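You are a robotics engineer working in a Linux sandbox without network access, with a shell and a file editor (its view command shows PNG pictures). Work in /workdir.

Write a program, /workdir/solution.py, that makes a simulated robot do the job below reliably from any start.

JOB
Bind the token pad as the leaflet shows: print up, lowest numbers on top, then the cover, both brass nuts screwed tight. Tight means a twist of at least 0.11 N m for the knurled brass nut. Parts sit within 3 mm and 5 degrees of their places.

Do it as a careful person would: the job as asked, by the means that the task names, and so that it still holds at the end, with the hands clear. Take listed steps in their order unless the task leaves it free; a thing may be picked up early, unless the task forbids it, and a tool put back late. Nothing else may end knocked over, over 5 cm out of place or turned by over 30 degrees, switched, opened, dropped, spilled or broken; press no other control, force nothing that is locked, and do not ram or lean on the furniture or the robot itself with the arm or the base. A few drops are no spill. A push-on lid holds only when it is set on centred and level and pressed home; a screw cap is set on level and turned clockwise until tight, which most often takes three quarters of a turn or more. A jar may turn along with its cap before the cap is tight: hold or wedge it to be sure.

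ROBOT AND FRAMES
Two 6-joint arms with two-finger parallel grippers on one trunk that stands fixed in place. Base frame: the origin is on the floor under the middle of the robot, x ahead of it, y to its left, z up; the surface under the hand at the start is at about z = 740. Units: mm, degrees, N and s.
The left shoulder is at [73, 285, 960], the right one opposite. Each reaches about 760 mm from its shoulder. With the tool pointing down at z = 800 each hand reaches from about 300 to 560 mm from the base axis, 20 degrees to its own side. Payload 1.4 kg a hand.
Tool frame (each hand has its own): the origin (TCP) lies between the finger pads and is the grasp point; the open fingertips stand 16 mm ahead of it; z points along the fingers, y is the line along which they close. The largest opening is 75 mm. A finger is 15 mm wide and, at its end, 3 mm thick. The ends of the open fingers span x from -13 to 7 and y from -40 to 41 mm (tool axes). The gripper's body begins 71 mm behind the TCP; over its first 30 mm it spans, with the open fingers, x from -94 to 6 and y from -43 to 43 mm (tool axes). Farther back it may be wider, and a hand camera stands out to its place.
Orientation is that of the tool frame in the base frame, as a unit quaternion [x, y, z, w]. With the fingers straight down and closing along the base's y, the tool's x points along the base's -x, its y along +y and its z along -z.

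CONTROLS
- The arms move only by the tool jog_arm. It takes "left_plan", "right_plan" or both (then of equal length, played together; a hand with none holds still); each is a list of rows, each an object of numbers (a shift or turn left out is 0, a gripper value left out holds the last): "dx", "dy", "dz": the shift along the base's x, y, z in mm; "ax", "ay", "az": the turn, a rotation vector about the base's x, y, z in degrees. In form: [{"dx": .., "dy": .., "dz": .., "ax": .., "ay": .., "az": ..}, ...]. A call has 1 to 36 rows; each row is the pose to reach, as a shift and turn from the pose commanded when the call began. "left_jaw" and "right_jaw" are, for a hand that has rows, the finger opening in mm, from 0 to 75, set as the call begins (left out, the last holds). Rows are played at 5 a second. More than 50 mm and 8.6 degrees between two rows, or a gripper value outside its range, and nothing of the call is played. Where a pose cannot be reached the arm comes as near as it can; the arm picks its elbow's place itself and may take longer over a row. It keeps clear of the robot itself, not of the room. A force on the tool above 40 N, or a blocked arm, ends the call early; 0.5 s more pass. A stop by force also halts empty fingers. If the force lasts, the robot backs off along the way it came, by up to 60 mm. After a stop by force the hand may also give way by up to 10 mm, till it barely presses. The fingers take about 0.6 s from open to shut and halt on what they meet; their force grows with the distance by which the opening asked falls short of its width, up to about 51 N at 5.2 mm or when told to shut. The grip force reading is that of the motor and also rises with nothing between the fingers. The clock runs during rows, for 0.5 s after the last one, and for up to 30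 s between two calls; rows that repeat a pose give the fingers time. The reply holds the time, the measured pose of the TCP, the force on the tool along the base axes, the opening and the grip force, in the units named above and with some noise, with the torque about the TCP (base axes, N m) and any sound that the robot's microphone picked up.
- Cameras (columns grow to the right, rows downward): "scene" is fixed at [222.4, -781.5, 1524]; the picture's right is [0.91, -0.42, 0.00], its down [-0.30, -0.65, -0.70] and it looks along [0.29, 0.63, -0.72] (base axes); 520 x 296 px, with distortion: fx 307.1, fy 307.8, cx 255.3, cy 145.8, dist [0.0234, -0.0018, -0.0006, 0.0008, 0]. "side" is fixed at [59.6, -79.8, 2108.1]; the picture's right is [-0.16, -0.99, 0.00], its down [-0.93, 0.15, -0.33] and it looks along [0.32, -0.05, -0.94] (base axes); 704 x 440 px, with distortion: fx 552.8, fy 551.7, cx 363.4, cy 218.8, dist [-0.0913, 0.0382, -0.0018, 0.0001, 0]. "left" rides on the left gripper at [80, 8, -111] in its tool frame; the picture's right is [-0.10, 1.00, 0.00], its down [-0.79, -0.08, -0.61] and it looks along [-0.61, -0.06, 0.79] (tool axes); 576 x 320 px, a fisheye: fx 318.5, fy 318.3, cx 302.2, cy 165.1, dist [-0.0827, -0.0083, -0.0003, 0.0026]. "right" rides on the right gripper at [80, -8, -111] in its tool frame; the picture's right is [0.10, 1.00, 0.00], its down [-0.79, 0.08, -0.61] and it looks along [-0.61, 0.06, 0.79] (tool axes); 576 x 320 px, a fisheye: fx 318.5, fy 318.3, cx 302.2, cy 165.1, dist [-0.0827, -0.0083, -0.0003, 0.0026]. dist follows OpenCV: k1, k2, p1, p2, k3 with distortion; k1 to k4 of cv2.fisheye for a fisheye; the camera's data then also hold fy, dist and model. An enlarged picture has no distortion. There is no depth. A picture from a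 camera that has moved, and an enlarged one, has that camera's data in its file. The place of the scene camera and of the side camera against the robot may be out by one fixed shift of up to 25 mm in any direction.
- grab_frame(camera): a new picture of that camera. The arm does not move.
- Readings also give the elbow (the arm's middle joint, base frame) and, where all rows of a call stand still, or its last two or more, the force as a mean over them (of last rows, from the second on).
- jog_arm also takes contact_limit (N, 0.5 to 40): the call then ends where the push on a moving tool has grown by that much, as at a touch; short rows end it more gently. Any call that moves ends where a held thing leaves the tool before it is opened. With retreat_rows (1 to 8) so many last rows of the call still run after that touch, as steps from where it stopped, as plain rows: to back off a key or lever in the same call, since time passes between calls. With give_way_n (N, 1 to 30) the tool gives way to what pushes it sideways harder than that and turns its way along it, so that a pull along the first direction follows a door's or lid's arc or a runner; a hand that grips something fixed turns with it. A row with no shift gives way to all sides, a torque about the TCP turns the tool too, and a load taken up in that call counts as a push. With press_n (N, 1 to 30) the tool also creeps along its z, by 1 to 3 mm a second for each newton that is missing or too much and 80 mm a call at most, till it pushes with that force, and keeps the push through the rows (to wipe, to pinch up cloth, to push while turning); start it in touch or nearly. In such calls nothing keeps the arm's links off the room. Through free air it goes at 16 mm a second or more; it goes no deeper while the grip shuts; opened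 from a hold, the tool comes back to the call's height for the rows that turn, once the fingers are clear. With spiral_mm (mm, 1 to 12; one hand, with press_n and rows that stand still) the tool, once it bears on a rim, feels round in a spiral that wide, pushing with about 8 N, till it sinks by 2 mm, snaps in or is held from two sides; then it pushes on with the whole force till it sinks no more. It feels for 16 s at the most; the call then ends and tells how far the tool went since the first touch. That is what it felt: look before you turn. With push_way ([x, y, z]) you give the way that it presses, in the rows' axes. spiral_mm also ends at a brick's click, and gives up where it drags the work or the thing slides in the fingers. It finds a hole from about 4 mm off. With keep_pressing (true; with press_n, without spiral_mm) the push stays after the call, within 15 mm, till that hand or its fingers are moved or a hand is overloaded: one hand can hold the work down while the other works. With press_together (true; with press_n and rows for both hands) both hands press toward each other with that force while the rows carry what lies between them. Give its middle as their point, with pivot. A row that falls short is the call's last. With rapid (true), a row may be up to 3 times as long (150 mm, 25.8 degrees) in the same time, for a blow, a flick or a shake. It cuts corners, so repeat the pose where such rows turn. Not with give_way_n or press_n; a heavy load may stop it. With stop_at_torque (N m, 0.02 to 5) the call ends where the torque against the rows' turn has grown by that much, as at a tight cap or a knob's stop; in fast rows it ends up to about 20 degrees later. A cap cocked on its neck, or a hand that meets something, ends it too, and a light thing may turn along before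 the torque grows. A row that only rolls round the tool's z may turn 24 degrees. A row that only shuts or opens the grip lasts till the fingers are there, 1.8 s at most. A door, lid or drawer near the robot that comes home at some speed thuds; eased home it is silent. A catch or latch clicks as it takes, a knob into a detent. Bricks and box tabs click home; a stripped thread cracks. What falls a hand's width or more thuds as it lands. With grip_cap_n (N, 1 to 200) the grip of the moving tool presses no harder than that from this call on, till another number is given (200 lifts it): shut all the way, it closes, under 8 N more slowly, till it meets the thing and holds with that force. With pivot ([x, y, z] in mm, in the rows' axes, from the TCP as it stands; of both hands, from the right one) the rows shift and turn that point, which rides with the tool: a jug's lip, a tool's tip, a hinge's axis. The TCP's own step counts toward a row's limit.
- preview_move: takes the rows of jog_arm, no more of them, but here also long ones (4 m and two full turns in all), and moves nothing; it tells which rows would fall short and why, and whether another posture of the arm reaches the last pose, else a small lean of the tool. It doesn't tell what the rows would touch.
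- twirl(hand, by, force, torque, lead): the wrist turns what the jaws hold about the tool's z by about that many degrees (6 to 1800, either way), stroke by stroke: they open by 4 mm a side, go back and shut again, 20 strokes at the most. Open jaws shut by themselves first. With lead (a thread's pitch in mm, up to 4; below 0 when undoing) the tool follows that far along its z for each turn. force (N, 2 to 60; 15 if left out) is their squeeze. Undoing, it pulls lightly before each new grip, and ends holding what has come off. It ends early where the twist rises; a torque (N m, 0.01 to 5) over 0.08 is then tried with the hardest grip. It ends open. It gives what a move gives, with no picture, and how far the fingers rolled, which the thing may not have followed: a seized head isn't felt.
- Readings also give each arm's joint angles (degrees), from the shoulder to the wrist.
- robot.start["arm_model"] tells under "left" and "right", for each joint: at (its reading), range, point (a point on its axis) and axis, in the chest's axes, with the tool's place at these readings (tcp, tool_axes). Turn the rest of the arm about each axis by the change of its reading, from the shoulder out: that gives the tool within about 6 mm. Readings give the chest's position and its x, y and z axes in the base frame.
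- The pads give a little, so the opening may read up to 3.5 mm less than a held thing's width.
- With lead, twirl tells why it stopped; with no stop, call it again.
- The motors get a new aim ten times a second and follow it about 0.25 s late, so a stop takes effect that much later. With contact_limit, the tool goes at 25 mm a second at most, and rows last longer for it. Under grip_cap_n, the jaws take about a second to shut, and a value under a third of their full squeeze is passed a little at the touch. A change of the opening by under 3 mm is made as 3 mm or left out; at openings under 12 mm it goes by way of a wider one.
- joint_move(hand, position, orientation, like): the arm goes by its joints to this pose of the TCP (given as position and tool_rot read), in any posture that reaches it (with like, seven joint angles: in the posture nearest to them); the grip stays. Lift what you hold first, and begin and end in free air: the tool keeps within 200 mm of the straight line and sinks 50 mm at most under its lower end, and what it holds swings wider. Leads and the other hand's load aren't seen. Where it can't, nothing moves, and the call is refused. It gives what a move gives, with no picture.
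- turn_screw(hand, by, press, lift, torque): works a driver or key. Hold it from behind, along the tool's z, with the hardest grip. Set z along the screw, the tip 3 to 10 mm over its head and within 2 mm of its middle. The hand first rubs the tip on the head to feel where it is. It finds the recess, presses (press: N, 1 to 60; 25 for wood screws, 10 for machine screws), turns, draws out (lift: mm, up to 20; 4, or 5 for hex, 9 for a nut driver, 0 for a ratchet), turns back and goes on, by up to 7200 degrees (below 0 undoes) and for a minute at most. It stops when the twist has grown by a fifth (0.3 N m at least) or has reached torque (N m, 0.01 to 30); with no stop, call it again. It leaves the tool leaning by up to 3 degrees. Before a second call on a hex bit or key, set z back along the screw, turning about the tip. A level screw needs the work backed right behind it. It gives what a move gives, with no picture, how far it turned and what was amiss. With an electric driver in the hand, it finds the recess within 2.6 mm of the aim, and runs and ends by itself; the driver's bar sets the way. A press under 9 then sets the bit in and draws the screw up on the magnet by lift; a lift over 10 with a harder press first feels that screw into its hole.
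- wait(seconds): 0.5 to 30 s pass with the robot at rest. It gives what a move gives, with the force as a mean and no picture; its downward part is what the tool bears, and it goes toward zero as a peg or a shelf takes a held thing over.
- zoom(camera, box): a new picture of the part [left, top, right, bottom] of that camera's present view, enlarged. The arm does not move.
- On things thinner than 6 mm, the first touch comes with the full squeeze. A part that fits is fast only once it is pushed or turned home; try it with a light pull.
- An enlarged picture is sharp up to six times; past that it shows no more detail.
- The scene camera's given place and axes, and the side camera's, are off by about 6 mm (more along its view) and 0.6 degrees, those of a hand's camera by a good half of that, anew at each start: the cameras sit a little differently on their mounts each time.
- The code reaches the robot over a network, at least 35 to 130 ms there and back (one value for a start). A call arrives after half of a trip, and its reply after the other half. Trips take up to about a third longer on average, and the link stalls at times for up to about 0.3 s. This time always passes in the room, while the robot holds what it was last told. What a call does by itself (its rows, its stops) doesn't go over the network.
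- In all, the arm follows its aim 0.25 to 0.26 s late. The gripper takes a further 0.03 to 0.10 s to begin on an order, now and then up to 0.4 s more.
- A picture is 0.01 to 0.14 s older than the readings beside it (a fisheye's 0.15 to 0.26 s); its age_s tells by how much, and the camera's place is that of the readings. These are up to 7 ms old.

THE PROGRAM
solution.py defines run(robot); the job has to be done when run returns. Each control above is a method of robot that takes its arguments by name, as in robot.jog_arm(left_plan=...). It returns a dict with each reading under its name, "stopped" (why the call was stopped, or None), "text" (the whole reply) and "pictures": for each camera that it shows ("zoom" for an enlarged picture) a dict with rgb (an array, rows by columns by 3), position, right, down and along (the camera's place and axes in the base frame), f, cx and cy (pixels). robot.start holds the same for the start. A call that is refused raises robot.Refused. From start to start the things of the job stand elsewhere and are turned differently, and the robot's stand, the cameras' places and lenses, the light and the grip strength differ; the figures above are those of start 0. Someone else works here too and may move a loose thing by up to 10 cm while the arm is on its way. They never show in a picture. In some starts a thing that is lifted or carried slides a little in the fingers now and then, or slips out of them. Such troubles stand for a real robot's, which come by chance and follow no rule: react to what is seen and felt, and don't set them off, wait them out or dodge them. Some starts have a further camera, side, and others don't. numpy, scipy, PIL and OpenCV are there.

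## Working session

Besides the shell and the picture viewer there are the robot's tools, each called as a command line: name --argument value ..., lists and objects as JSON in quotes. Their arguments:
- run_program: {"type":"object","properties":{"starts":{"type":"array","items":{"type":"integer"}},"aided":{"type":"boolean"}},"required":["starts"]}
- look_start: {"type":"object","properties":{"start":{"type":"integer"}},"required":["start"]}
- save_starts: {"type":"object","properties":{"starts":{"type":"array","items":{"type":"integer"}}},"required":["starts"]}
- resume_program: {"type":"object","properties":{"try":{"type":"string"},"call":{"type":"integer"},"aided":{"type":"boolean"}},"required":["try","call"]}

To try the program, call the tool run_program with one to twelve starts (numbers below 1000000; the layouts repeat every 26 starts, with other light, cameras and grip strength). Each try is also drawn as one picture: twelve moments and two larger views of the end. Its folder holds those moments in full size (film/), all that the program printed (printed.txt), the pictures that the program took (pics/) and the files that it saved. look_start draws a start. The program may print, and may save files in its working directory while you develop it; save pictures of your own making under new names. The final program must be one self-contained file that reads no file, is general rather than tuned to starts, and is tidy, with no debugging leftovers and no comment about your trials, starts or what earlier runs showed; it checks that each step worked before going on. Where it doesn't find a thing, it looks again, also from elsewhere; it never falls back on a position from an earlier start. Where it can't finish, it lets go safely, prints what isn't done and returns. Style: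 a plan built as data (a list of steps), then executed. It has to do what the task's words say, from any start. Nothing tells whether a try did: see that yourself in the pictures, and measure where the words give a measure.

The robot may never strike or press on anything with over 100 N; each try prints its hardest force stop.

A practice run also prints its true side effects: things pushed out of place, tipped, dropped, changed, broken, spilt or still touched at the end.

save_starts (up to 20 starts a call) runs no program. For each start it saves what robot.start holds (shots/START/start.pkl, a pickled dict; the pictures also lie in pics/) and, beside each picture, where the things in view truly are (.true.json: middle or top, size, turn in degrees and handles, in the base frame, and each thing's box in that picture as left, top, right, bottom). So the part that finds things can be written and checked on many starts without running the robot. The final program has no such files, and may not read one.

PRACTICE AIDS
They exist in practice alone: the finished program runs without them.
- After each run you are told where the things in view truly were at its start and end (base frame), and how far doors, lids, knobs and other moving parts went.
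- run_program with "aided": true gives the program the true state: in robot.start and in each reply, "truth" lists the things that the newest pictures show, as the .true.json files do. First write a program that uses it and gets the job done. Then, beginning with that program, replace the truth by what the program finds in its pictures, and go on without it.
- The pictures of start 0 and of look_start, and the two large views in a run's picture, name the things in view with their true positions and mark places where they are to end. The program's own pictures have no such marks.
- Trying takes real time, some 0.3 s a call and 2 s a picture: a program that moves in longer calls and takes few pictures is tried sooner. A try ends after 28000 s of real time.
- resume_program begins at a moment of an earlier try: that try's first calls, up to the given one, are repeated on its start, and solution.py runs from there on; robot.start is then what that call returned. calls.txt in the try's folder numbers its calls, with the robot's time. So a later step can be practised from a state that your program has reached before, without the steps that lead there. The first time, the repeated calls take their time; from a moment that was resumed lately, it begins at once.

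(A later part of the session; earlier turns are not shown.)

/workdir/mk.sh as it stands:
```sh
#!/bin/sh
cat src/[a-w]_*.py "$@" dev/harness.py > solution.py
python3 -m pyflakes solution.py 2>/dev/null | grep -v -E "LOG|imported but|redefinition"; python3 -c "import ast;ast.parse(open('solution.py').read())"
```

```bash
cd /workdir && cat src/g_work.py src/h_stack.py
```

```text
# ---------------------------------------------------------- handling parts

GRIP = 20.0
VANTAGES = np.array(sorted(itertools.product(range(-120, 121, 10), range(-120, 121, 10), (0, 20, 40)), key=np.linalg.norm))


def height_of(name):
    return NUT_HEIGHT if name == "nut" else THICKNESS[name]


def sight_nut(arm, guess):
    """The frame of a nut that is at the guessed height, held or not; None if it doesn't show."""
    view = arm.look(apply(guess, nut_points(14)), at_load=True)
    return fit_round(view, guess, NUT_PROFILE, (10, 10, 0.05, 0.05, 0.05, 0.05))


def inspect(arm):
    """Measures how the part sits in the hand; gives how far it is from where it was taken to sit."""
    before = arm.held
    guess = arm.tool() @ before
    if arm.part == "nut":
        frame = sight_nut(arm, guess)
        if frame is not None:
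            eye, seen = arm.eye(), frame[:3, 3]
            level = unit(np.cross(UP, arm.tool()[:3, 1]))
            frame[:3, 3] = eye + (seen - eye) * ((guess[:3, 3] - eye) @ level) / ((seen - eye) @ level) \
                if abs(unit(seen - eye) @ level) > 0.3 else seen
    else:
        view = arm.look(apply(guess, slab_corners(12)), at_load=True)
        fit = fit_slab(view, arm.part, arm.tool() @ before, (30, 30, 20, 12, 12, 20), 48)
        fit = fit_slab(view, arm.part, fit.frame, (10, 10, 10, 5, 5, 5), 8)
        debug_fit(arm, view, arm.part, fit)
        frame = fit.frame if fit.good else None
    if frame is None:
        return None
    arm.carry(arm.part, inverse(arm.tool()) @ frame)
    debug('inhand', difference(inverse(before) @ arm.held, np.eye(4)))
    return np.linalg.norm(arm.load - apply(before, body_of(arm.part)), axis=1).max()


def take(bench, name, frame, move):
    """Picks the part up, if it still lies where the move expects it."""
    arm, planned = move.arm, frame
    bench.go(arm, arm.raised(frame @ move.grip))
    for gap in (18, 0):
        frame = bench.measure(arm, name, frame)
        if frame is None or distance(frame, planned) > 14 or abs(wrap(yaw_of(frame) - yaw_of(planned))) > 7:
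            raise Trouble(f"the {name} isn't where it was")
        if gap:
            arm.straight(frame @ pose(gap * UP) @ move.grip)
    target = frame @ move.grip
    miss = difference(arm.tool(), frame @ pose(18 * UP) @ move.grip)
    if np.linalg.norm(miss[:2]) > (1.2 if name == "nut" else 2.0) or np.linalg.norm(miss[3:]) > 1.2:
        arm.settle(frame @ pose(12 * UP) @ move.grip, [[0, 0, 16]], 1.0 if name == "nut" else 1.6)
    arm.straight(target, 4)
    debug('at grasp', difference(arm.tool(), target), arm.reading('wrist_force'))
    for _ in range(3):
        if arm.tool()[2, 3] > target[2, 3] + 1.5:
            arm.straight(shifted(arm.tool(), -2.2 * UP))
    if arm.tool()[2, 3] > target[2, 3] + 3:
        raise Trouble(f"the fingers don't get down beside the {name}")
    arm.jaws(0, grip_cap_n=GRIP)
    debug('shut', difference(arm.tool(), target), arm.reading('width'), arm.reading('grip_force'))
    if name == "nut":
        held = inverse(arm.tool()) @ frame
        held[1, 3] = 0
    else:
        held = inverse(arm.tool()) @ frame @ pose(rot=turn(UP, wrap(2 * yaw_of(move.grip)) / 2 * 0.7))
    arm.carry(name, held)
    bench.forget(name, frame)
    arm.straight(shifted(arm.tool(), 20 * UP), 5)
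    arm.rise()
    inspect(arm)


def overhang(arm):
    """How far the fingertips reach below the held part."""
    tips = apply(inverse(arm.held), [(x, y, 16) for x in (-8, 7) for y in (-1, 1)])
    return -tips[:, 2].min() - height_of(arm.part)


def set_down(bench, arm, end):
    """Lowers the part to that frame and lets it go; gives the frame at which it is then found."""
    name = arm.part
    target = shifted(end @ inverse(arm.held), max(overhang(arm), 0) * UP)
    if arm.tool()[2, 3] > target[2, 3] + 50:
        arm.straight(shifted(target, 14 * UP), 10)
    if arm.tool()[2, 3] > target[2, 3] + 1:
        arm.straight(target, 3)
    debug('lowered', difference(arm.tool(), target), arm.reading('wrist_force'))
    sink(arm, arm.tool()[2, 3] - target[2, 3] + 0.5, 3)
    arm.carry(None)
    arm.jaws(OPEN)
    arm.straight(shifted(arm.tool(), 20 * UP), 7)
    arm.rise()
    bench.note(name, end)
    frame = bench.measure(arm, name, end)
    return bench.locate(name, end) if frame is None else frame


def lay_down(bench, arm, end):
    """Carries the part to a spot on the table and sets it down."""
    bench.go(arm, arm.raised(end @ inverse(arm.held)))
    inspect(arm)
    return set_down(bench, arm, end)


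def fetch(bench, name, frame, goals, goal_costs):
    """Gets the part into a hand that can take it to one of the goals; gives that arm."""
    for _ in range(4):
        move, last = next_move(bench, name, frame, goals, goal_costs)
        if move is None:
            raise Trouble(f"no hand can take the {name} where it lies")
        take(bench, name, frame, move)
        if last:
            return move.arm
        frame = lay_down(bench, move.arm, move.end)
    raise Trouble(f"the {name} doesn't come to lie handily")


def vantage(arm, tool, heads):
    """The pose nearest to that one from which the camera sees these post heads past the load."""
    tools = shifted(np.tile(tool, (len(VANTAGES), 1, 1)), VANTAGES)
    local = (heads - tools[:, None, :3, 3]) @ tool[:3, :3]
    eye = arm.lens.pose[:3, 3]
    sights = eye + np.linspace(0.2, 1, 40)[:, None, None, None] * (local - eye)
    free = outside([*gripper_hulls(float(arm.reading("width"))), arm.load], sights).min((0, 2)) > 7
    shown = arm.lens.shows(arm.lens.project(local), 12).all(1)
    fine = np.flatnonzero(free & shown & (arm.margin(tools) > 5))
    if not len(fine):
        raise Trouble("the posts can't be seen past the hand")
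    return tools[fine[0]]


def sight_head(arm, head):
    view = arm.look(apply(pose(head), revolved([(13, -6), (13, 10)])))
    frame = fit_round(view, pose(head), POST_PROFILE, (10, 10, 0.01, 0.01, 0.01, 0.01), shafted=True)
    return None if frame is None else frame[:3, 3]


def sight_posts(arm, heads):
    """A level frame midway between the posts' heads, set like the pad's; None if they aren't about there."""
    seen = [sight_head(arm, head) for head in heads]
    if any(point is None for point in seen):
        return None
    eye, span = arm.eye(), seen[1] - seen[0]
    middle = eye + (np.mean(seen, 0) - eye) * np.linalg.norm(HOLES[1] - HOLES[0]) / np.linalg.norm(span)
    debug('posts', np.linalg.norm(span), middle - heads.mean(0))
    if abs(middle[2] - heads[0, 2]) > 3.5:
        return None
    return flat_pose(*middle, np.degrees(np.arctan2(span[1], span[0]))) @ pose(-HOLES.mean(0))


def sink(arm, depth, slack):
    """Goes straight down by that much, unless the hand falls behind by more than the slack."""
    goal, behind = arm.tool()[2, 3] - depth, 0.0
    while arm.tool()[2, 3] > goal + 0.7 and behind < slack:
        before = arm.tool()
        step = np.clip(before[2, 3] - goal, 2.5, 6)
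        arm.straight(shifted(before, -step * UP), 1.3)
        gained = before[2, 3] - arm.tool()[2, 3]
        behind += max(step - gained, -1)
        debug('sink', round(step, 1), difference(arm.tool(), before)[:3], arm.reading('wrist_force'))
        if gained < step / 2 and arm.reading("wrist_force")[2] > 4.5:
            break


def let_go(bench):
    """Empties both hands, laying down what they still hold, and lifts them clear."""
    for arm in bench.arms:
        name = arm.part
        if name:
            frame = levelled(arm.tool() @ arm.held, TABLE + height_of(name))
            if arm.has_hold():
                arm.rise()
                spots, costs = free_spots(bench, name, frame)
                costs = costs + efforts([arm], spots, inverse(arm.held)[None]).ravel() + 0.1 * distance(spots, frame)
                obstacles = bench.obstacles(name, frame)
                for spot in spots[np.argsort(costs)[:200]]:
                    if clearance(spot @ inverse(arm.held), obstacles) > 5:
                        lay_down(bench, arm, spot)
                        break
            else:
                bench.note(name, frame)
        arm.carry(None)
        if arm.reading("width") < OPEN - 4:
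            arm.jaws(OPEN)
        arm.rise()


# ------------------------------------------------------ building the stack

def place_board(bench):
    """Leaves the back board where it lies, unless the hands would work there at the limit of their reach."""
    for _ in range(3):
        frame = bench.locate("board", bench.slabs.get("board"))
        cost = site_costs(bench, frame[None])[0]
        debug('site', cost)
        if cost < 30:
            return
        spots, costs = free_spots(bench, "board", frame)
        costs += 3 * site_costs(bench, spots) + 0.1 * distance(spots, frame)
        move = best_move(bench, "board", frame, spots, costs, False)
        if move is None or site_costs(bench, move.end[None])[0] > cost - 15:
            break
        take(bench, "board", frame, move)
        lay_down(bench, move.arm, move.end)
    if not np.isfinite(site_costs(bench, bench.pad()[None])[0]):
        raise Trouble("the back board lies out of the hands' reach")


def aim_at_posts(bench, arm):
    """Looks past the held slab for the posts; gives the frame between their heads."""
    top = bench.stack[-1]
    for _ in range(4):
        over = levelled(bench.pad(), TABLE + POST_TOP + THICKNESS[arm.part] + 18)
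        bench.go(arm, vantage(arm, over @ inverse(arm.held), bench.heads()))
        if inspect(arm) is None:
            raise Trouble(f"the {arm.part} can't be made out in the hand")
        posts = sight_posts(arm, bench.heads())
        if posts is not None:
            bench.slabs[top] = levelled(posts, bench.level(top))
            return posts
        if bench.measure(arm, top, bench.pad()) is None:
            bench.locate(top, bench.pad())
    raise Trouble("the posts can't be made out")


def descent(name, way):
    """The frames that a slab goes through against that of the posts' heads, and how deep its holes must get.
    A hole's lower edge catches where a post's thread ends, if it rubs there. So a wad leans, and pushes
    the posts along the way it leans: then they only touch the holes' upper edges."""
    def at(depth, leaning, pushed):
        middle = HOLES.mean(0)
        place = pose(middle + [2.5 * way * pushed, -2.5 * pushed, -depth], from_rotvec([5 * leaning, 3 * way * leaning, 0]))
        return place @ pose(THICKNESS[name] * UP - middle)

    if name == "cover":
        return [at(depth, 0, 0) for depth in (*np.arange(-4.5, 6), 6, 6)], 3.0
    frames = [at(depth, 1, np.clip((depth - 4) / 8, 0, 1)) for depth in range(-7, 14)]
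    return frames + [at(14, 0.6, 1), at(15, 0.3, 1), at(16, 0, 1), at(16, 0, 1)], 11.0


def thread(bench, arm):
    """Brings the held slab's holes over the posts and down on them."""
    name = arm.part
    for number in range(4):
        posts = aim_at_posts(bench, arm)
        frames, needed = descent(name, (-1) ** (number + len(bench.stack)))
        for _ in range(3):
            if overhang(arm) + THICKNESS[name] < 2.5:
                raise Trouble(f"the {name} has slid to the fingers' ends")
            arm.settle(posts @ frames[0] @ inverse(arm.held), apply(arm.held, HOLES), 0.5)
            slid = inspect(arm)
            if slid is not None and slid < 1.2:
                break
        arm.play([posts @ frame @ inverse(arm.held) for frame in frames[1:]])
        seen = inspect(arm) is not None
        depths = posts[2, 3] - apply(arm.tool() @ arm.held, HOLES - THICKNESS[name] * UP)[:, 2]
        debug('RESULT', name, 'PASS' if depths.min() > needed else 'FAIL', depths, arm.reading('wrist_force'))
        if seen and depths.min() > needed:
            return
        arm.straight(shifted(arm.tool(), 25 * UP), 3)
    raise Trouble(f"the {name} doesn't go onto the posts")


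def is_seated(bench, name, frame):
    gaps = apply(frame, HOLES)[:, 2] - bench.pad(THICKNESS[name])[2, 3]
    debug('seat', name, gaps, tilt_of(frame), bench.on_posts(frame))
    return bench.on_posts(frame) and gaps.max() < 2.0 and tilt_of(frame) < 1.3


def stack(bench, name):
    """Puts a slab over the posts, flat on what is there already."""
    frame = bench.locate(name, bench.slabs.get(name))
    if not is_seated(bench, name, frame):
        arm = fetch(bench, name, frame, bench.pad(THICKNESS[name])[None], np.zeros(1))
        thread(bench, arm)
        seat = levelled(arm.tool() @ arm.held, bench.pad(THICKNESS[name])[2, 3])
        bench.slabs[bench.stack[-1]] = shifted(seat, -THICKNESS[name] * UP)
        frame = set_down(bench, arm, seat)
        if not is_seated(bench, name, frame):
            raise Trouble(f"the {name} doesn't lie flat on the pad")
    del bench.slabs[bench.stack[-1]]
    bench.stack.append(name)
```

```bash
cd /workdir && cat src/i_nuts.py src/j_main.py dev/harness.py
```

```text
# ------------------------------------------------------------------- nuts

THREAD_START = TABLE + POST_TOP - 2.2 + NUT_HEIGHT
PITCH = 1.0
TIGHT = 0.22


def rolled(frame, centre, degrees):
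    """The pose, turned clockwise about the upright through that point."""
    return pose(centre, turn(UP, -degrees)) @ pose(-centre) @ frame


def roll_range(arm, centre):
    """The headings between which the hand can turn clockwise about a nut there."""
    ends = []
    for way in (1, -1):
        yaws = arm.azimuth(centre) + way * np.arange(0, 112, 4)
        tools = np.array([[pointing(centre + rise * UP, yaw) for yaw in yaws] for rise in (4, 18)])
        ends.append(yaws[max(np.cumprod(arm.margin(tools).min(0) > 5).sum() - 1, 0)])
    return ends


def room_to_roll(arm, centre, yaw):
    """How far the hand turns clockwise till it has that heading."""
    middle = arm.azimuth(centre)
    return wrap(yaw_of(arm.tool()) + 180 - middle) + middle - yaw


def nut_on_post(bench, post):
    """The frame of the nut on that post, at the height at which it is seen; None if the post is bare."""
    cover = bench.locate("cover", bench.pad())
    arm = min(bench.arms, key=lambda arm: distance(arm.tool(), cover))
    head = apply(cover, HOLES[post] + 14 * UP)
    frame = sight_nut(arm, pose(head))
    if frame is None:
        return None
    ray = frame[:3, 3] - arm.eye()
    point = arm.eye() + ray * ((head - arm.eye())[:2] @ ray[:2]) / (ray[:2] @ ray[:2])
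    debug('on post', point - apply(cover, HOLES[post]))
    return pose(point) if np.linalg.norm((point - head)[:2]) < 2.5 and abs(point[2] - head[2]) < 8 else None


def set_nut(bench, arm, post):
    """Sets the held nut on the post's end, and keeps hold of it."""
    for _ in range(4):
        head = bench.heads()[post]
        tool = pointing(head, arm.azimuth(head) + 60)
        over = shifted(tool, head + (NUT_HEIGHT + 18) * UP - (tool @ arm.held)[:3, 3])
        bench.go(arm, vantage(arm, over, head[None]))
        if inspect(arm) is None or overhang(arm) + NUT_HEIGHT < 2.5:
            raise Trouble("the nut doesn't sit well in the fingers")
        seen = sight_head(arm, head)
        if seen is None or np.linalg.norm(seen - head) > 8:
            if bench.measure(arm, "cover", bench.pad()) is None:
                bench.locate("cover", bench.pad())
            continue
        for _ in range(3):
            over = shifted(tool, seen + (NUT_HEIGHT + 4) * UP - (tool @ arm.held)[:3, 3])
            arm.settle(over, arm.held[None, :3, 3], 0.5)
            slid = inspect(arm)
            if slid is not None and slid < 1.2:
                break
        sink(arm, 12, 5)
        inspect(arm)
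        nut = arm.tool() @ arm.held
        debug('RESULT nut', 'PASS' if seen[2] + NUT_HEIGHT - nut[2, 3] > 1.3 else 'FAIL', seen + NUT_HEIGHT * UP - nut[:3, 3], arm.reading('wrist_force'))
        if seen[2] + NUT_HEIGHT - nut[2, 3] > 1.3:
            arm.carry(None)
            return np.array([*nut[:2, 3], THREAD_START])
        arm.straight(shifted(arm.tool(), 20 * UP), 4)
    raise Trouble("the nut doesn't go onto the post")


def stop_pressing(arm):
    arm.play([arm.tool()] * 4, press_n=1)


def regrip(arm, centre, yaw, force):
    """Lets the nut go, turns back to that heading and takes it by its upper half; gives its middle."""
    if arm.reading("width") < 30:
        stop_pressing(arm)
        start = pointing(centre + 12 * UP, yaw_of(arm.tool()) + 180)
        span = room_to_roll(arm, centre, yaw)
        turning = [rolled(start, centre, angle) for angle in np.linspace(0, span, int(abs(span) / 7.7) + 2)]
        arm.play([arm.tool()] * 2 + [start] + turning + turning[-1:], 44)
    nut = sight_nut(arm, pose(centre))
    if nut is None or distance(nut, pose(centre)) > 9:
        raise Trouble("the nut isn't on its post")
    target = pointing(nut[:3, 3] + 11 * UP, yaw)
    if distance(arm.tool(), target) > 1.5:
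        arm.reach(target, 4, 2.0)
    width = arm.jaws(0, grip_cap_n=force)
    debug('regrip', nut[:3, 3] - centre, difference(arm.tool(), target)[:3], width)
    if not -5 < width - 2 * NUT_RADIUS < 3:
        raise Trouble("the fingers have missed the nut")
    return apply(arm.tool(), apply(inverse(arm.tool()), nut[:3, 3]) * [1, 0, 1]) * [1, 1, 0] + centre[2] * UP


def twist(arm):
    """The torque that the hand turns clockwise with, as a mean of some readings."""
    moments = [arm.reading("moment")[2]]
    for _ in range(3):
        arm.link.call("wait", seconds=0.5)
        moments.append(arm.reading("moment")[2])
    return np.mean(moments)


def tighten(arm, centre):
    """Turns in small steps, pressing the pad on the table so that it stays; tells whether the nut is tight.
    A twist that stays high without growing means that the pad turns along."""
    in_tool, high = apply(inverse(arm.tool()), centre), 0
    arm.play([arm.tool()] * 8, press_n=26)
    for step in range(12):
        tool = arm.tool()
        arm.play([rolled(tool, apply(tool, in_tool), angle) for angle in (2.5, 5, 7.5)], press_n=26)
        torque = twist(arm)
        high += torque > 0.7 * TIGHT
        debug('tighten', step, round(torque, 3), arm.reading('wrist_force'), arm.tool()[:3, 3])
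        if high >= 5 or high >= 2 and torque > TIGHT:
            return True
        if step >= 5 and not high and torque < 0.4 * TIGHT:
            break
    return False


def run_down(bench, arm, centre):
    """Turns the nut stroke by stroke till it is tight. The hand holds it, or stands open around it."""
    seat = bench.pad(NUT_HEIGHT)[2, 3]
    for _ in range(26):
        first, last = roll_range(arm, centre)
        if arm.reading("width") > 30 or room_to_roll(arm, centre, last) < 60:
            centre = regrip(arm, centre, first, GRIP)
        tool, span = arm.tool(), room_to_roll(arm, centre, last)
        stopped = arm.play([rolled(tool, centre, angle) for angle in np.linspace(0, span, int(span / 7.7) + 2)[1:]],
                           press_n=9, stop_at_torque=0.13)
        turned = span - room_to_roll(arm, centre, last)
        centre = np.array([*(centre + arm.tool()[:3, 3] - rolled(tool, centre, turned)[:3, 3])[:2],
                           max(centre[2] - PITCH * turned / 360, seat)])
        debug('stroke', round(span), round(turned), centre, arm.reading('wrist_force'), arm.reading('moment'))
        if stopped:
            centre = regrip(arm, centre, min(first, arm.azimuth(centre) + 30), 200)
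            if tighten(arm, centre):
                return
    raise Trouble("the nut turns and turns without getting tight")


def screw(bench, post):
    """Screws a nut tight on that post."""
    nut = nut_on_post(bench, post)
    costs = turning_costs(bench.arms, bench.heads()[[post]])
    if nut is None:
        hint = min(bench.nuts, key=lambda nut: distance(nut, bench.pad()), default=None)
        goals = np.array([flat_pose(*bench.heads()[post] + NUT_HEIGHT * UP, yaw) for yaw in range(0, 360, 20)])
        arm = fetch(bench, "nut", bench.locate("nut", hint), goals, costs)
        centre = set_nut(bench, arm, post)
    else:
        arm, centre = bench.arms[costs.argmin()], nut[:3, 3]
        tool = pointing(centre + 14 * UP, roll_range(arm, centre)[0])
        bench.go(arm, arm.raised(tool))
        arm.straight(tool, 5)
    run_down(bench, arm, centre)
    stop_pressing(arm)
    let_go(bench)
    nut = nut_on_post(bench, post)
    if nut is None or nut[2, 3] > bench.slabs["cover"][2, 3] + NUT_HEIGHT + 2.5:
        raise Trouble("the nut isn't down on the cover")


# ---------------------------------------------------------------- the plan

def withdraw(bench):
    let_go(bench)
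    for arm in bench.arms:
        bench.park(arm)


Step = collections.namedtuple("Step", "title action arguments")
PLAN = [
    Step("find the parts", Bench.survey, ()),
    Step("lay the back board within easy reach", place_board, ()),
    *[Step(f"put the {name} wad on the posts", stack, (name,)) for name in WADS],
    Step("put the cover on", stack, ("cover",)),
    Step("screw the first nut tight", screw, (0,)),
    Step("screw the second nut tight", screw, (1,)),
    Step("take the hands away", withdraw, ()),
]


def carry_out(bench, step, tries=8):
    """Does a step; after a trouble it empties the hands and starts the step anew."""
    for number in range(tries):
        try:
            if number:
                let_go(bench)
            step.action(bench, *step.arguments)
            checkpoint(bench, step.title.split()[2] + str(PLAN.index(step)))
            return True
        except Trouble as trouble:
            print(f"Trouble: {trouble}")
    return False


def run(robot):
    bench = Bench(robot)
    for number, step in enumerate(PLAN):
        if not carry_out(bench, step):
            carry_out(bench, PLAN[-1], 2)
            print("Not done: " + "; ".join(step.title for step in PLAN[number:-1] or PLAN[-1:]))
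            return
    print("Done: the pad is bound")


# ======== development harness ========
import pickle as _pickle, time as _time, traceback as _tb
class _Log:
    def __init__(s, robot):
        s._r = robot; s.start = robot.start; s.Refused = robot.Refused; s.log = [('start', {}, s._strip(robot.start))]; s.n = 0
    def _strip(s, r):
        o = {k: v for k, v in r.items() if k != 'pictures'}
        o['pictures'] = {c: {k: v for k, v in p.items() if k != 'rgb'} for c, p in r.get('pictures', {}).items()}
        return o
    def __getattr__(s, name):
        f = getattr(s._r, name)
        def g(**kw):
            s.n += 1
            try:
                r = f(**kw)
            except s.Refused as e:
                s.log.append((name, kw, {'refused': str(e)})); print('REFUSED', s.n, name, e); raise
            s.log.append((name, kw, s._strip(r)))
            for c, p in r.get('pictures', {}).items():
                p['call'] = s.n
            return r
        return g
_run = run
def run(robot):
    L = _Log(robot); globals()['LOG'] = L
    t = _time.time()
    try:
        _run(L)
    except Exception:
        print(_tb.format_exc())
    finally:
        _pickle.dump(L.log, open('log.pkl', 'wb'))
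        print('real', round(_time.time() - t), 'calls', L.n)
_dbg = open('dbg.txt', 'w')
_print = print
def print(*a, **k):
    _print(*a, **k, file=_dbg); _dbg.flush()
    if a and str(a[0]).startswith(('Traceback', 'Trouble', 'real', 'Not done', 'Done')): _print(*a, **k)
np.set_printoptions(suppress=True, precision=2, linewidth=190)
def debug(*a):
    print(LOG.n, *a)
def debug_view(arm, view, hulls):
    LOG.log[-1][2]['view'] = dict(pose=view.pose.copy(), tool=arm.tool(), width=float(arm.reading('width')), cast=view.cast, hand=arm.hand, hulls=hulls)
    view.call = LOG.n
def debug_fit(arm, view, name, fit, *more):
    LOG.log[view.call][2].setdefault('fits', []).append((name, inverse(view.pose) @ fit.frame))
    debug('fit', arm.hand, name, fit.good, fit.support, fit.frame[:3, 3], round(yaw_of(fit.frame), 2), 'tilt', round(tilt_of(fit.frame), 2), np.array(more))
def debug_round(view, frame, targets, score, found, errors):
    LOG.log[view.call][2].setdefault('marks', []).append(targets)
    LOG.log[view.call][2].setdefault('rounds', []).append(inverse(view.pose) @ frame)
    debug('round', frame[:3, 3], 'tilt', round(tilt_of(frame), 2), 'score', round(float(score), 2), 'found', round(found, 2), 'err', round(float(np.median(abs(errors))) if len(errors) else 9, 3))
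def checkpoint(b, tag):
    b.link.call('wait', seconds=0.5)
    state = dict(call=LOG.n + BASE, bench={k: v for k, v in vars(b).items() if k not in ('link', 'arms', 'calibration')}, cal=vars(b.calibration),
                 arms=[{k: v for k, v in vars(a).items() if k not in ('link', 'calibration', 'kinematics', 'lens')} for a in b.arms],
                 kin=[vars(a.kinematics) for a in b.arms], lens=[{**vars(a.lens), 'rgb': a.lens.rgb.shape} for a in b.arms])
    _pickle.dump(state, open(f'ck_{tag}.pkl', 'wb')); debug('CHECKPOINT', tag, state['call'])
BASE = 0
def restore(robot):
    import base64, zlib
    global BASE
    st = _pickle.loads(zlib.decompress(base64.b64decode(STATE))); BASE = st['call']
    def make(cls, d):
        o = cls.__new__(cls); vars(o).update(d); return o
    b = make(Bench, st['bench']); b.link = Link(robot); b.calibration = make(Calibration, st['cal'])
    b.arms = [make(Arm, {**a, 'link': b.link, 'calibration': b.calibration, 'kinematics': make(Kinematics, k), 'lens': make(View, {**l, 'rgb': np.zeros(l['rgb'])})})
              for a, k, l in zip(st['arms'], st['kin'], st['lens'])]
    return b
```

```bash
cd /workdir && cat src/c_vision.py && ./mk.sh && wc -l solution.py
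```

```text
# ------------------------------------------------------------------- parts

TABLE = 740.0
LENGTH, WIDTH = 150.0, 54.0
HOLES = np.array([[-52.0, 17.0, 0.0], [52.0, 17.0, 0.0]])
HOLE_RADIUS, POST_RADIUS, POST_TOP = 3.67, 3.0, 55.0
NUT_RADIUS, NUT_HEIGHT, NUT_BORE = 11.0, 11.0, 3.2
NUT_PROFILE = ((10.2, 0), (10.85, 0.7), (10.85, 10.3), (10.2, 11))
POST_PROFILE = ((1.9, 0), (3.15, 2), (3.15, 7))
HALF_TURN = flat_pose(0, 0, 0, 180)
THICKNESS = {"board": 3.7, "blue": 10.0, "green": 10.0, "yellow": 10.0, "pink": 10.0, "cover": 3.0}

# hue (middle, half width), least saturation and least value, against the table's grey
COLOURS = {"board": (29, 9, 0.27, 0.30), "blue": (213, 16, 0.20, 0.45), "green": (126, 24, 0.14, 0.45),
           "yellow": (48, 9, 0.35, 0.45), "pink": (334, 16, 0.20, 0.45), "cover": (2, 11, 0.38, 0.30),
           "brass": (42, 12, 0.42, 0.12)}


def slab_corners(border=0.0, heights=(0.0,)):
    return np.array(list(itertools.product((-LENGTH / 2 - border, LENGTH / 2 + border),
                                           (-WIDTH / 2 - border, WIDTH / 2 + border), heights)))


def nut_points(border=0.0):
    return np.vstack([(NUT_RADIUS + border) * ring(24) - drop * UP for drop in (0, NUT_HEIGHT)])


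def body_of(name):
    """The corner points of a part, in its own frame."""
    return nut_points() if name == "nut" else slab_corners(0, (0, -THICKNESS[name]))


def gripper_hulls(width):
    """Corner points, in the tool frame, of both fingers and of the gripper's body."""
    hulls = []
    for side in (-1, 1):
        inner = side * width / 2
        hulls.append([(x, inner + side * y, z) for x, y, z in (
            (8, 0, 17), (-10, 0, 17), (8, 5, 17), (-10, 5, 17), (8, 14, -20), (-45, 0, -20),
            (8, 0, -71), (-96, 0, -62), (8, 34, -62), (-96, 34, -62))])
    hulls.append([(x, y, z) for x in (-96, 8) for y in (-60, 60) for z in (-64, -100)])
    return [np.array(hull, float) for hull in hulls]


def silhouette(view, points):
    """The mask of a convex body with these corner points."""
    mask = np.zeros(view.rgb.shape[:2], np.uint8)
    pixels = view.project(points)
    pixels = pixels[(abs(pixels) < 1.5e4).all(1)]
    if len(pixels):
        cv2.fillConvexPoly(mask, cv2.convexHull(pixels.round().astype(np.int32)), 1)
    return mask > 0


def read_colours(view, cast, hulls):
    """Gives the view its colours against the table's grey, and a mask of what these bodies leave free."""
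    view.free = np.ones(view.rgb.shape[:2], np.uint8)
    for hull in hulls:
        dense = hull[:, None] + (hull - hull[:, None]) * np.linspace(0, 1, 5)[:, None, None, None]
        view.free[silhouette(view, dense.reshape(-1, 3))] = 0
    view.smooth = cv2.GaussianBlur(view.rgb, (0, 0), 0.7)
    pixels = view.project(table_grid((470, -60), (260, 480), 4.0, TABLE))
    seen = view.shows(pixels) & (sample(view.free, pixels) > 0)
    colours = sample(view.smooth, pixels)[seen] if seen.sum() > 200 else view.smooth[::4, ::4].reshape(-1, 3)
    if cast is None:
        light = colours[colours.mean(1) >= np.percentile(colours.mean(1), 40)]
        cast = np.median(light / light.mean(1, keepdims=True), 0)
    colours = colours / cast
    grey = colours[np.ptp(colours, axis=1) < 0.16 * colours.max(1)]
    level = np.percentile((grey if len(grey) > 50 else colours).mean(1), 65)
    view.cast = cast
    view.hsv = cv2.cvtColor((view.smooth / (cast * max(level, 20))).astype(np.float32), cv2.COLOR_RGB2HSV)
    return view


def table_grid(middle, half, step, height):
    """Points of a level grid; rows go along x and columns along y."""
    xs, ys = (m + np.arange(-int(h / step), int(h / step) + 1) * step for m, h in zip(middle, half))
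    return np.stack(np.meshgrid(xs, ys, [height], indexing="ij"), -1)[:, :, 0]


def coloured(hsv, name):
    hue, spread, saturation, value = COLOURS[name]
    return (abs(wrap(hsv[..., 0] - hue)) < spread) & (hsv[..., 1] > saturation) & (hsv[..., 2] > value)


def filled(mask):
    """The mask with its print, labels and holes filled in."""
    out = cv2.morphologyEx(mask.astype(np.uint8), cv2.MORPH_OPEN, np.ones((2, 2), np.uint8), anchor=(0, 0))
    out = (cv2.dilate(out, np.ones((5, 5), np.uint8)) > 0) & mask
    out = cv2.morphologyEx(out.astype(np.uint8), cv2.MORPH_CLOSE, np.ones((3, 3), np.uint8))
    cv2.drawContours(out, cv2.findContours(out, cv2.RETR_EXTERNAL, cv2.CHAIN_APPROX_SIMPLE)[0], -1, 1, -1)
    return out.astype(np.float32)


def slab_mask(view, name):
    return filled(coloured(view.hsv, name))


def slab_outline(thickness, eye, silhouette):
    """Points on a slab's edges with their outward directions and the number of their edge."""
    points, outward, edge = [], [], []
    for number, (out, reach, half) in enumerate((((1, 0, 0), LENGTH, WIDTH), ((-1, 0, 0), LENGTH, WIDTH),
                                                 ((0, 1, 0), WIDTH, LENGTH), ((0, -1, 0), WIDTH, LENGTH))):
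        out = np.array(out, float)
        along = np.linspace(2.5 - half / 2, half / 2 - 2.5, 24 if half == WIDTH else 44)
        drop = thickness if silhouette and eye @ out > reach / 2 else 0.0
        points.append(out * reach / 2 + along[:, None] * np.cross(UP, out) - drop * UP)
        outward.append(np.tile(out, (len(along), 1)))
        edge.append(np.full(len(along), number))
    return np.vstack(points), np.vstack(outward), np.concatenate(edge)


def hole_outline():
    return (np.vstack([hole + HOLE_RADIUS * ring(16) for hole in HOLES]), np.tile(-ring(16), (2, 1)),
            np.repeat([4, 5], 16))


def image_normals(view, frame, points, outward, along=None):
    """Where edge points show, and the picture's directions across their edges."""
    along = np.cross(UP, outward) if along is None else along
    pixels = view.project(apply(frame, points))
    tangent = unit(view.project(apply(frame, points + 0.2 * along)) - pixels)
    normals = tangent[:, ::-1] * [1, -1]
    sign = np.sign(((view.project(apply(frame, points + 0.2 * outward)) - pixels) * normals).sum(1))
    return pixels, normals * sign[:, None]


def in_the_open(view, pixels, normals):
    probes = pixels[:, None] + normals[:, None] * np.array([-4, 0, 4])[:, None]
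    return (view.shows(probes) & (sample(view.free, probes) > 0)).all(1)


def mask_edges(view, mask, pixels, normals, reach, least=0.6):
    """How far along the normals the mask ends."""
    steps = np.arange(-reach - 4, reach + 5)
    profile = sample(mask, pixels[:, None] + normals[:, None] * steps[:, None])
    total = np.cumsum(profile, 1)
    drop = (2 * total[:, 4:-4] - total[:, :-8] - total[:, 8:]) / 4
    best = (drop - 0.25 * abs(steps[4:-4]) / reach).argmax(1)
    offsets = steps[4:-4][best] + 0.5
    found = drop[np.arange(len(best)), best] > least
    return offsets, found & in_the_open(view, pixels + normals * offsets[:, None], normals)


def colour_edges(view, pixels, normals, reach=3.5):
    """How far along the normals the colour has half left that of the inside."""
    steps = np.arange(-reach - 1, reach + 0.1, 0.5)
    profile = sample(view.smooth, pixels[:, None] + normals[:, None] * steps[:, None])
    change = np.linalg.norm(profile - profile[:, :3].mean(1, keepdims=True), axis=2)
    half = change.max(1) / 2
    after = np.maximum((change > half[:, None]).argmax(1), 1)
    rows = np.arange(len(after))
    low, high = change[rows, after - 1], change[rows, after]
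    offsets = steps[after - 1] + 0.5 * (half - low) / np.maximum(high - low, 1e-3)
    return offsets, (half > 6) & (abs(offsets) < reach - 1) & in_the_open(view, pixels, normals)


def adjust(view, frame, points, normals, targets, prior, leeway, tolerance):
    """Moves a frame till its edge points show on their targets; leeway is the prior's spread."""
    for _ in range(4):
        world = apply(frame, points)
        pixels = view.project(world)
        errors = ((pixels - targets) * normals).sum(1)
        slopes = np.stack([((view.project(world + 0.01 * axis) - pixels) * normals).sum(1) / 0.01
                           for axis in np.eye(3)], 1)
        jacobian = np.hstack([slopes, np.radians(np.cross(world - frame[:3, 3], slopes))])
        weights = 1 / (1 + (errors / tolerance) ** 2) ** 2 / (2 * tolerance) ** 2
        away = difference(frame, prior)
        information = jacobian.T @ (jacobian * weights[:, None]) + np.diag(1 / leeway ** 2)
        step = -np.linalg.solve(information, jacobian.T @ (weights * errors) + away / leeway ** 2)
        frame = pose(frame[:3, 3] + step[:3], from_rotvec(step[3:]) @ frame[:3, :3])
    return frame, errors, np.linalg.inv(information)


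class Fit:
    """A slab's frame (the middle of its top, y toward the holes) and how well the picture bears it out."""

    def __init__(self, frame, support, covariance):
        self.frame, self.support, self.covariance = frame, support, covariance
        spread = np.sqrt(np.diag(covariance))
        self.good = bool(support[:4].sum() > 1.5 and spread[:3].max() < 2.0 and spread[3:].max() < 1.5)


def fit_slab(view, name, guess, leeway=(40, 40, 15, 6, 6, 20), reach=24, holes=True):
    leeway, frame = np.array(leeway, float), guess
    mask = slab_mask(view, name)
    for span in [r for r in (48, 24, 24, 12, 8, 4) if r <= reach]:
        eye = apply(inverse(frame), view.pose[:3, 3])
        points, outward, _ = slab_outline(THICKNESS[name], eye, True)
        pixels, normals = image_normals(view, frame, points, outward)
        offsets, found = mask_edges(view, mask, pixels, normals, span)
        targets = pixels + normals * offsets[:, None]
        frame = adjust(view, frame, points[found], normals[found], targets[found], guess, leeway,
                       max(span / 2, 1.5))[0]
    for tolerance in (2.0, 1.0, 0.6):
        outline = slab_outline(THICKNESS[name], frame[:3, 3], False)
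        if holes and name != "board":
            outline = [np.concatenate(pair) for pair in zip(outline, hole_outline())]
        points, outward, edge = outline
        pixels, normals = image_normals(view, frame, points, outward)
        offsets, found = colour_edges(view, pixels, normals)
        found &= sample(mask, (pixels - 4 * normals)[None])[0] > 0.5
        targets = pixels + normals * offsets[:, None]
        frame, errors, covariance = adjust(view, frame, points[found], normals[found], targets[found], guess,
                                           leeway, tolerance)
    support = np.bincount(edge[found][abs(errors) < 0.8], minlength=6) / np.maximum(np.bincount(edge, minlength=6), 1)
    return Fit(frame, support, covariance)


def search_slab(view, name, height, middle=(480, -50), half=(370, 640), step=4.0):
    """The level places that explain a slab's colour, best first, each with the share of the slab that shows."""
    grid = table_grid(middle, half, step, height)
    pixels = view.project(grid)
    seen = view.shows(pixels) & (sample(view.free, pixels) > 0)
    hsv = sample(view.hsv, pixels.round())
    own = (sample(slab_mask(view, name), pixels) > 0.5) & seen
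    if own.sum() * step ** 2 < 1500:
        return []
    bare = seen & ~own & (hsv[..., 2] > 0.6) & (hsv[..., 2] < 1.35)
    paper = seen & ~own & (hsv[..., 2] > 1.35) & (hsv[..., 1] < 0.22)
    inside, around = own.astype(np.float32) - bare, 0.7 * (own | paper).astype(np.float32)
    span = np.arange(-int(95 / step), int(95 / step) + 1) * step
    yaws, scores = np.arange(0, 180, 5), []
    for yaw in yaws:
        along, across = (abs(span[:, None] * d[0] + span * d[1]) for d in (heading(yaw), heading(yaw + 90)))
        beyond = np.maximum(along - LENGTH / 2, across - WIDTH / 2)
        body = np.clip(0.5 - beyond / step, 0, 1).astype(np.float32)
        band = ((beyond > 5) & (beyond < 16)).astype(np.float32)
        scores.append((cv2.filter2D(inside, -1, body, borderType=cv2.BORDER_CONSTANT)
                       - cv2.filter2D(around, -1, band, borderType=cv2.BORDER_CONSTANT)) / body.sum())
    best, score, places = np.argmax(scores, 0), np.max(scores, 0), []
    while len(places) < 3 and score.max() > 0.3:
        peak = np.unravel_index(score.argmax(), score.shape)
        places.append((flat_pose(*grid[peak], yaws[best[peak]]), float(score[peak])))
        score[np.linalg.norm(grid - grid[peak], axis=2) < 90] = 0
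    return places


def search_nuts(view):
    """The frames (middle of the top) of brass blobs that have a nut's shape and stand on the table."""
    mask = filled(coloured(view.hsv, "brass") & (view.free > 0)).astype(np.uint8)
    count, labels, stats, centres = cv2.connectedComponentsWithStats(mask)
    nuts = []
    for label in range(1, count):
        ray = view.ray(centres[label])
        if stats[label, cv2.CC_STAT_AREA] < 30 or ray[2] > -0.15:
            continue
        middle = view.pose[:3, 3] + ray * (TABLE + NUT_HEIGHT / 2 - view.pose[2, 3]) / ray[2]
        frame = pose(middle + NUT_HEIGHT / 2 * UP)
        blob, body = labels == label, silhouette(view, apply(frame, nut_points()))
        wide, near = (silhouette(view, apply(frame, nut_points(border))) for border in (9, 3))
        around = view.hsv[wide & ~near]
        if (blob & body).sum() > 0.55 * (blob | body).sum() and 200 < middle[0] < 790 and abs(middle[1]) < 680:
            if np.mean((around[:, 1] < 0.3) & (around[:, 2] < 1.45)) > 0.55:
                nuts.append(frame)
    return nuts


def brassiness(view):
    hue, saturation = view.hsv[..., 0], view.hsv[..., 1]
    return np.clip((saturation - 0.48) / 0.28, 0, 1) * np.clip((24 - abs(hue - 40)) / 8, 0, 1)


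def revolved(profile):
    """Points of a round body, from the radii and depths of its rings."""
    return np.vstack([radius * ring(48) - depth * UP for radius, depth in profile])


def round_outline(view, frame, profile, shafted):
    """The body's outermost points for all directions of the picture, but for those toward its shaft."""
    points, normals = revolved(profile), ring(48)[:, :2]
    if shafted:
        top, below = view.project(apply(frame, [[0, 0, 0], [0, 0, -10]]))
        normals = normals[normals @ unit(below - top) < 0.1]
    pixels = view.project(apply(frame, points))
    outermost = (pixels @ normals.T).argmax(0)
    return points[outermost], pixels[outermost], normals


def fit_round(view, guess, profile, leeway, shafted=False):
    """The frame (middle of the top) of a brass post's head or of a nut, or None where it doesn't show."""
    brass, leeway = brassiness(view), np.array(leeway, float)
    middle, beside = view.project([guess[:3, 3], guess[:3, 3] + view.pose[:3, 0]])
    scale = np.linalg.norm(beside - middle)
    centred = copy.copy(view)
    centred.centre = view.centre - middle + np.array(brass.shape[::-1]) // 2
    body = silhouette(centred, apply(guess, revolved(profile)))
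    band = silhouette(centred, apply(guess, revolved([(r + 2.5, d + 2 * e) for r, d in profile for e in (-1, 1)])))
    if shafted:
        band &= ~silhouette(centred, apply(guess, revolved([(POST_RADIUS + 0.7, 3), (POST_RADIUS + 0.7, 50)])))
    band &= ~body
    pattern = (body / max(body.sum(), 1) - band / max(band.sum(), 1)).astype(np.float32)
    score = cv2.filter2D(brass, -1, pattern, borderType=cv2.BORDER_CONSTANT)
    if score.max() < 0.35:
        return None
    peak = np.array(np.unravel_index(score.argmax(), score.shape)[::-1])
    ray = view.ray(peak)
    frame = pose(view.pose[:3, 3] + ray * (guess[2, 3] - view.pose[2, 3]) / ray[2], guess[:3, :3])
    for reach in (2.0, 1.0, 0.6, 0.4):
        points, pixels, normals = round_outline(view, frame, profile, shafted)
        offsets, found = mask_edges(view, brass, pixels, normals, int(reach * scale) + 2, 0.25)
        if not shafted and reach < 1:
            rim = NUT_BORE * ring(24)
            at, inward = image_normals(view, frame, rim, -ring(24))
            shift, seen = colour_edges(view, at, inward, 0.8 * scale)
            points, pixels, normals = np.vstack([points, rim]), np.vstack([pixels, at]), np.vstack([normals, inward])
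            offsets, found = np.append(offsets, shift), np.append(found, seen)
        targets = pixels + normals * offsets[:, None]
        frame, errors, _ = adjust(view, frame, points[found], normals[found], targets[found], guess, leeway,
                                  0.3 * reach * scale)
    debug_round(view, frame, targets[found], score.max(), found.mean(), errors / scale)
    return frame if (abs(errors) < 0.3 * scale).sum() > 0.5 * len(points) else None


def facing(view, name, frame):
    """The frame or its half turn, whichever has the holes or posts on its +y side, and how clear that is."""
    scores = []
    for side in (frame, frame @ HALF_TURN):
        if name == "board":
            points = HOLES[:, None] + np.linspace(6, POST_TOP - 5, 16)[:, None] * UP
            pixels = view.project(apply(side, points))
            hsv = sample(view.hsv, pixels.round())
            marks = coloured(hsv, "brass") & (hsv[..., 1] > 0.58)
        else:
            pixels = view.project(apply(side, HOLES[:, None] + np.vstack([ring(6) * 1.0, ring(12) * 2.3])))
            paper = np.median(sample(view.smooth, view.project(apply(side, HOLES[:, None] + ring(24) * 6.5))), 1)
            change = np.linalg.norm(sample(view.smooth, pixels) - paper[:, None], axis=2)
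            marks = change > 0.22 * np.linalg.norm(paper, axis=1)[:, None]
        seen = view.shows(pixels) & (sample(view.free, pixels) > 0)
        scores.append((marks & seen).sum() / seen.sum() if seen.sum() > 8 else 0.5)
    return (frame if scores[0] >= scores[1] else frame @ HALF_TURN), abs(scores[0] - scores[1])


def fingertip(view, tip):
    """The pixel of the fingertip that is expected at this frame's origin, or None where it isn't clear."""
    middle, ahead, beside = view.project(apply(tip, [[0, 0, 0], [0, 0, 1], [0, 1, 0]]))
    across = beside - middle
    onward = across[::-1] * [1, -1]
    onward *= np.sign(onward @ (ahead - middle))
    a, b = np.meshgrid(np.arange(-18, 18, 0.1), np.arange(-22, 14, 0.1))
    pixels = middle + a[..., None] * across + b[..., None] * onward
    value = sample(view.smooth, pixels).max(2)
    dark = (value < (np.percentile(value[:60], 15) + np.percentile(value, 65)) / 2).astype(np.uint8)
    labels = cv2.connectedComponents(cv2.morphologyEx(dark, cv2.MORPH_OPEN, np.ones((5, 5), np.uint8)))[1]
    if not labels[0].any():
        return None
    finger = labels == np.bincount(labels[0][labels[0] > 0]).argmax()
    cap = finger & (b > b[finger].max() - 2.0)
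    return pixels[cap].mean(0) if 450 < cap.sum() < 850 else None
1749 solution.py
```

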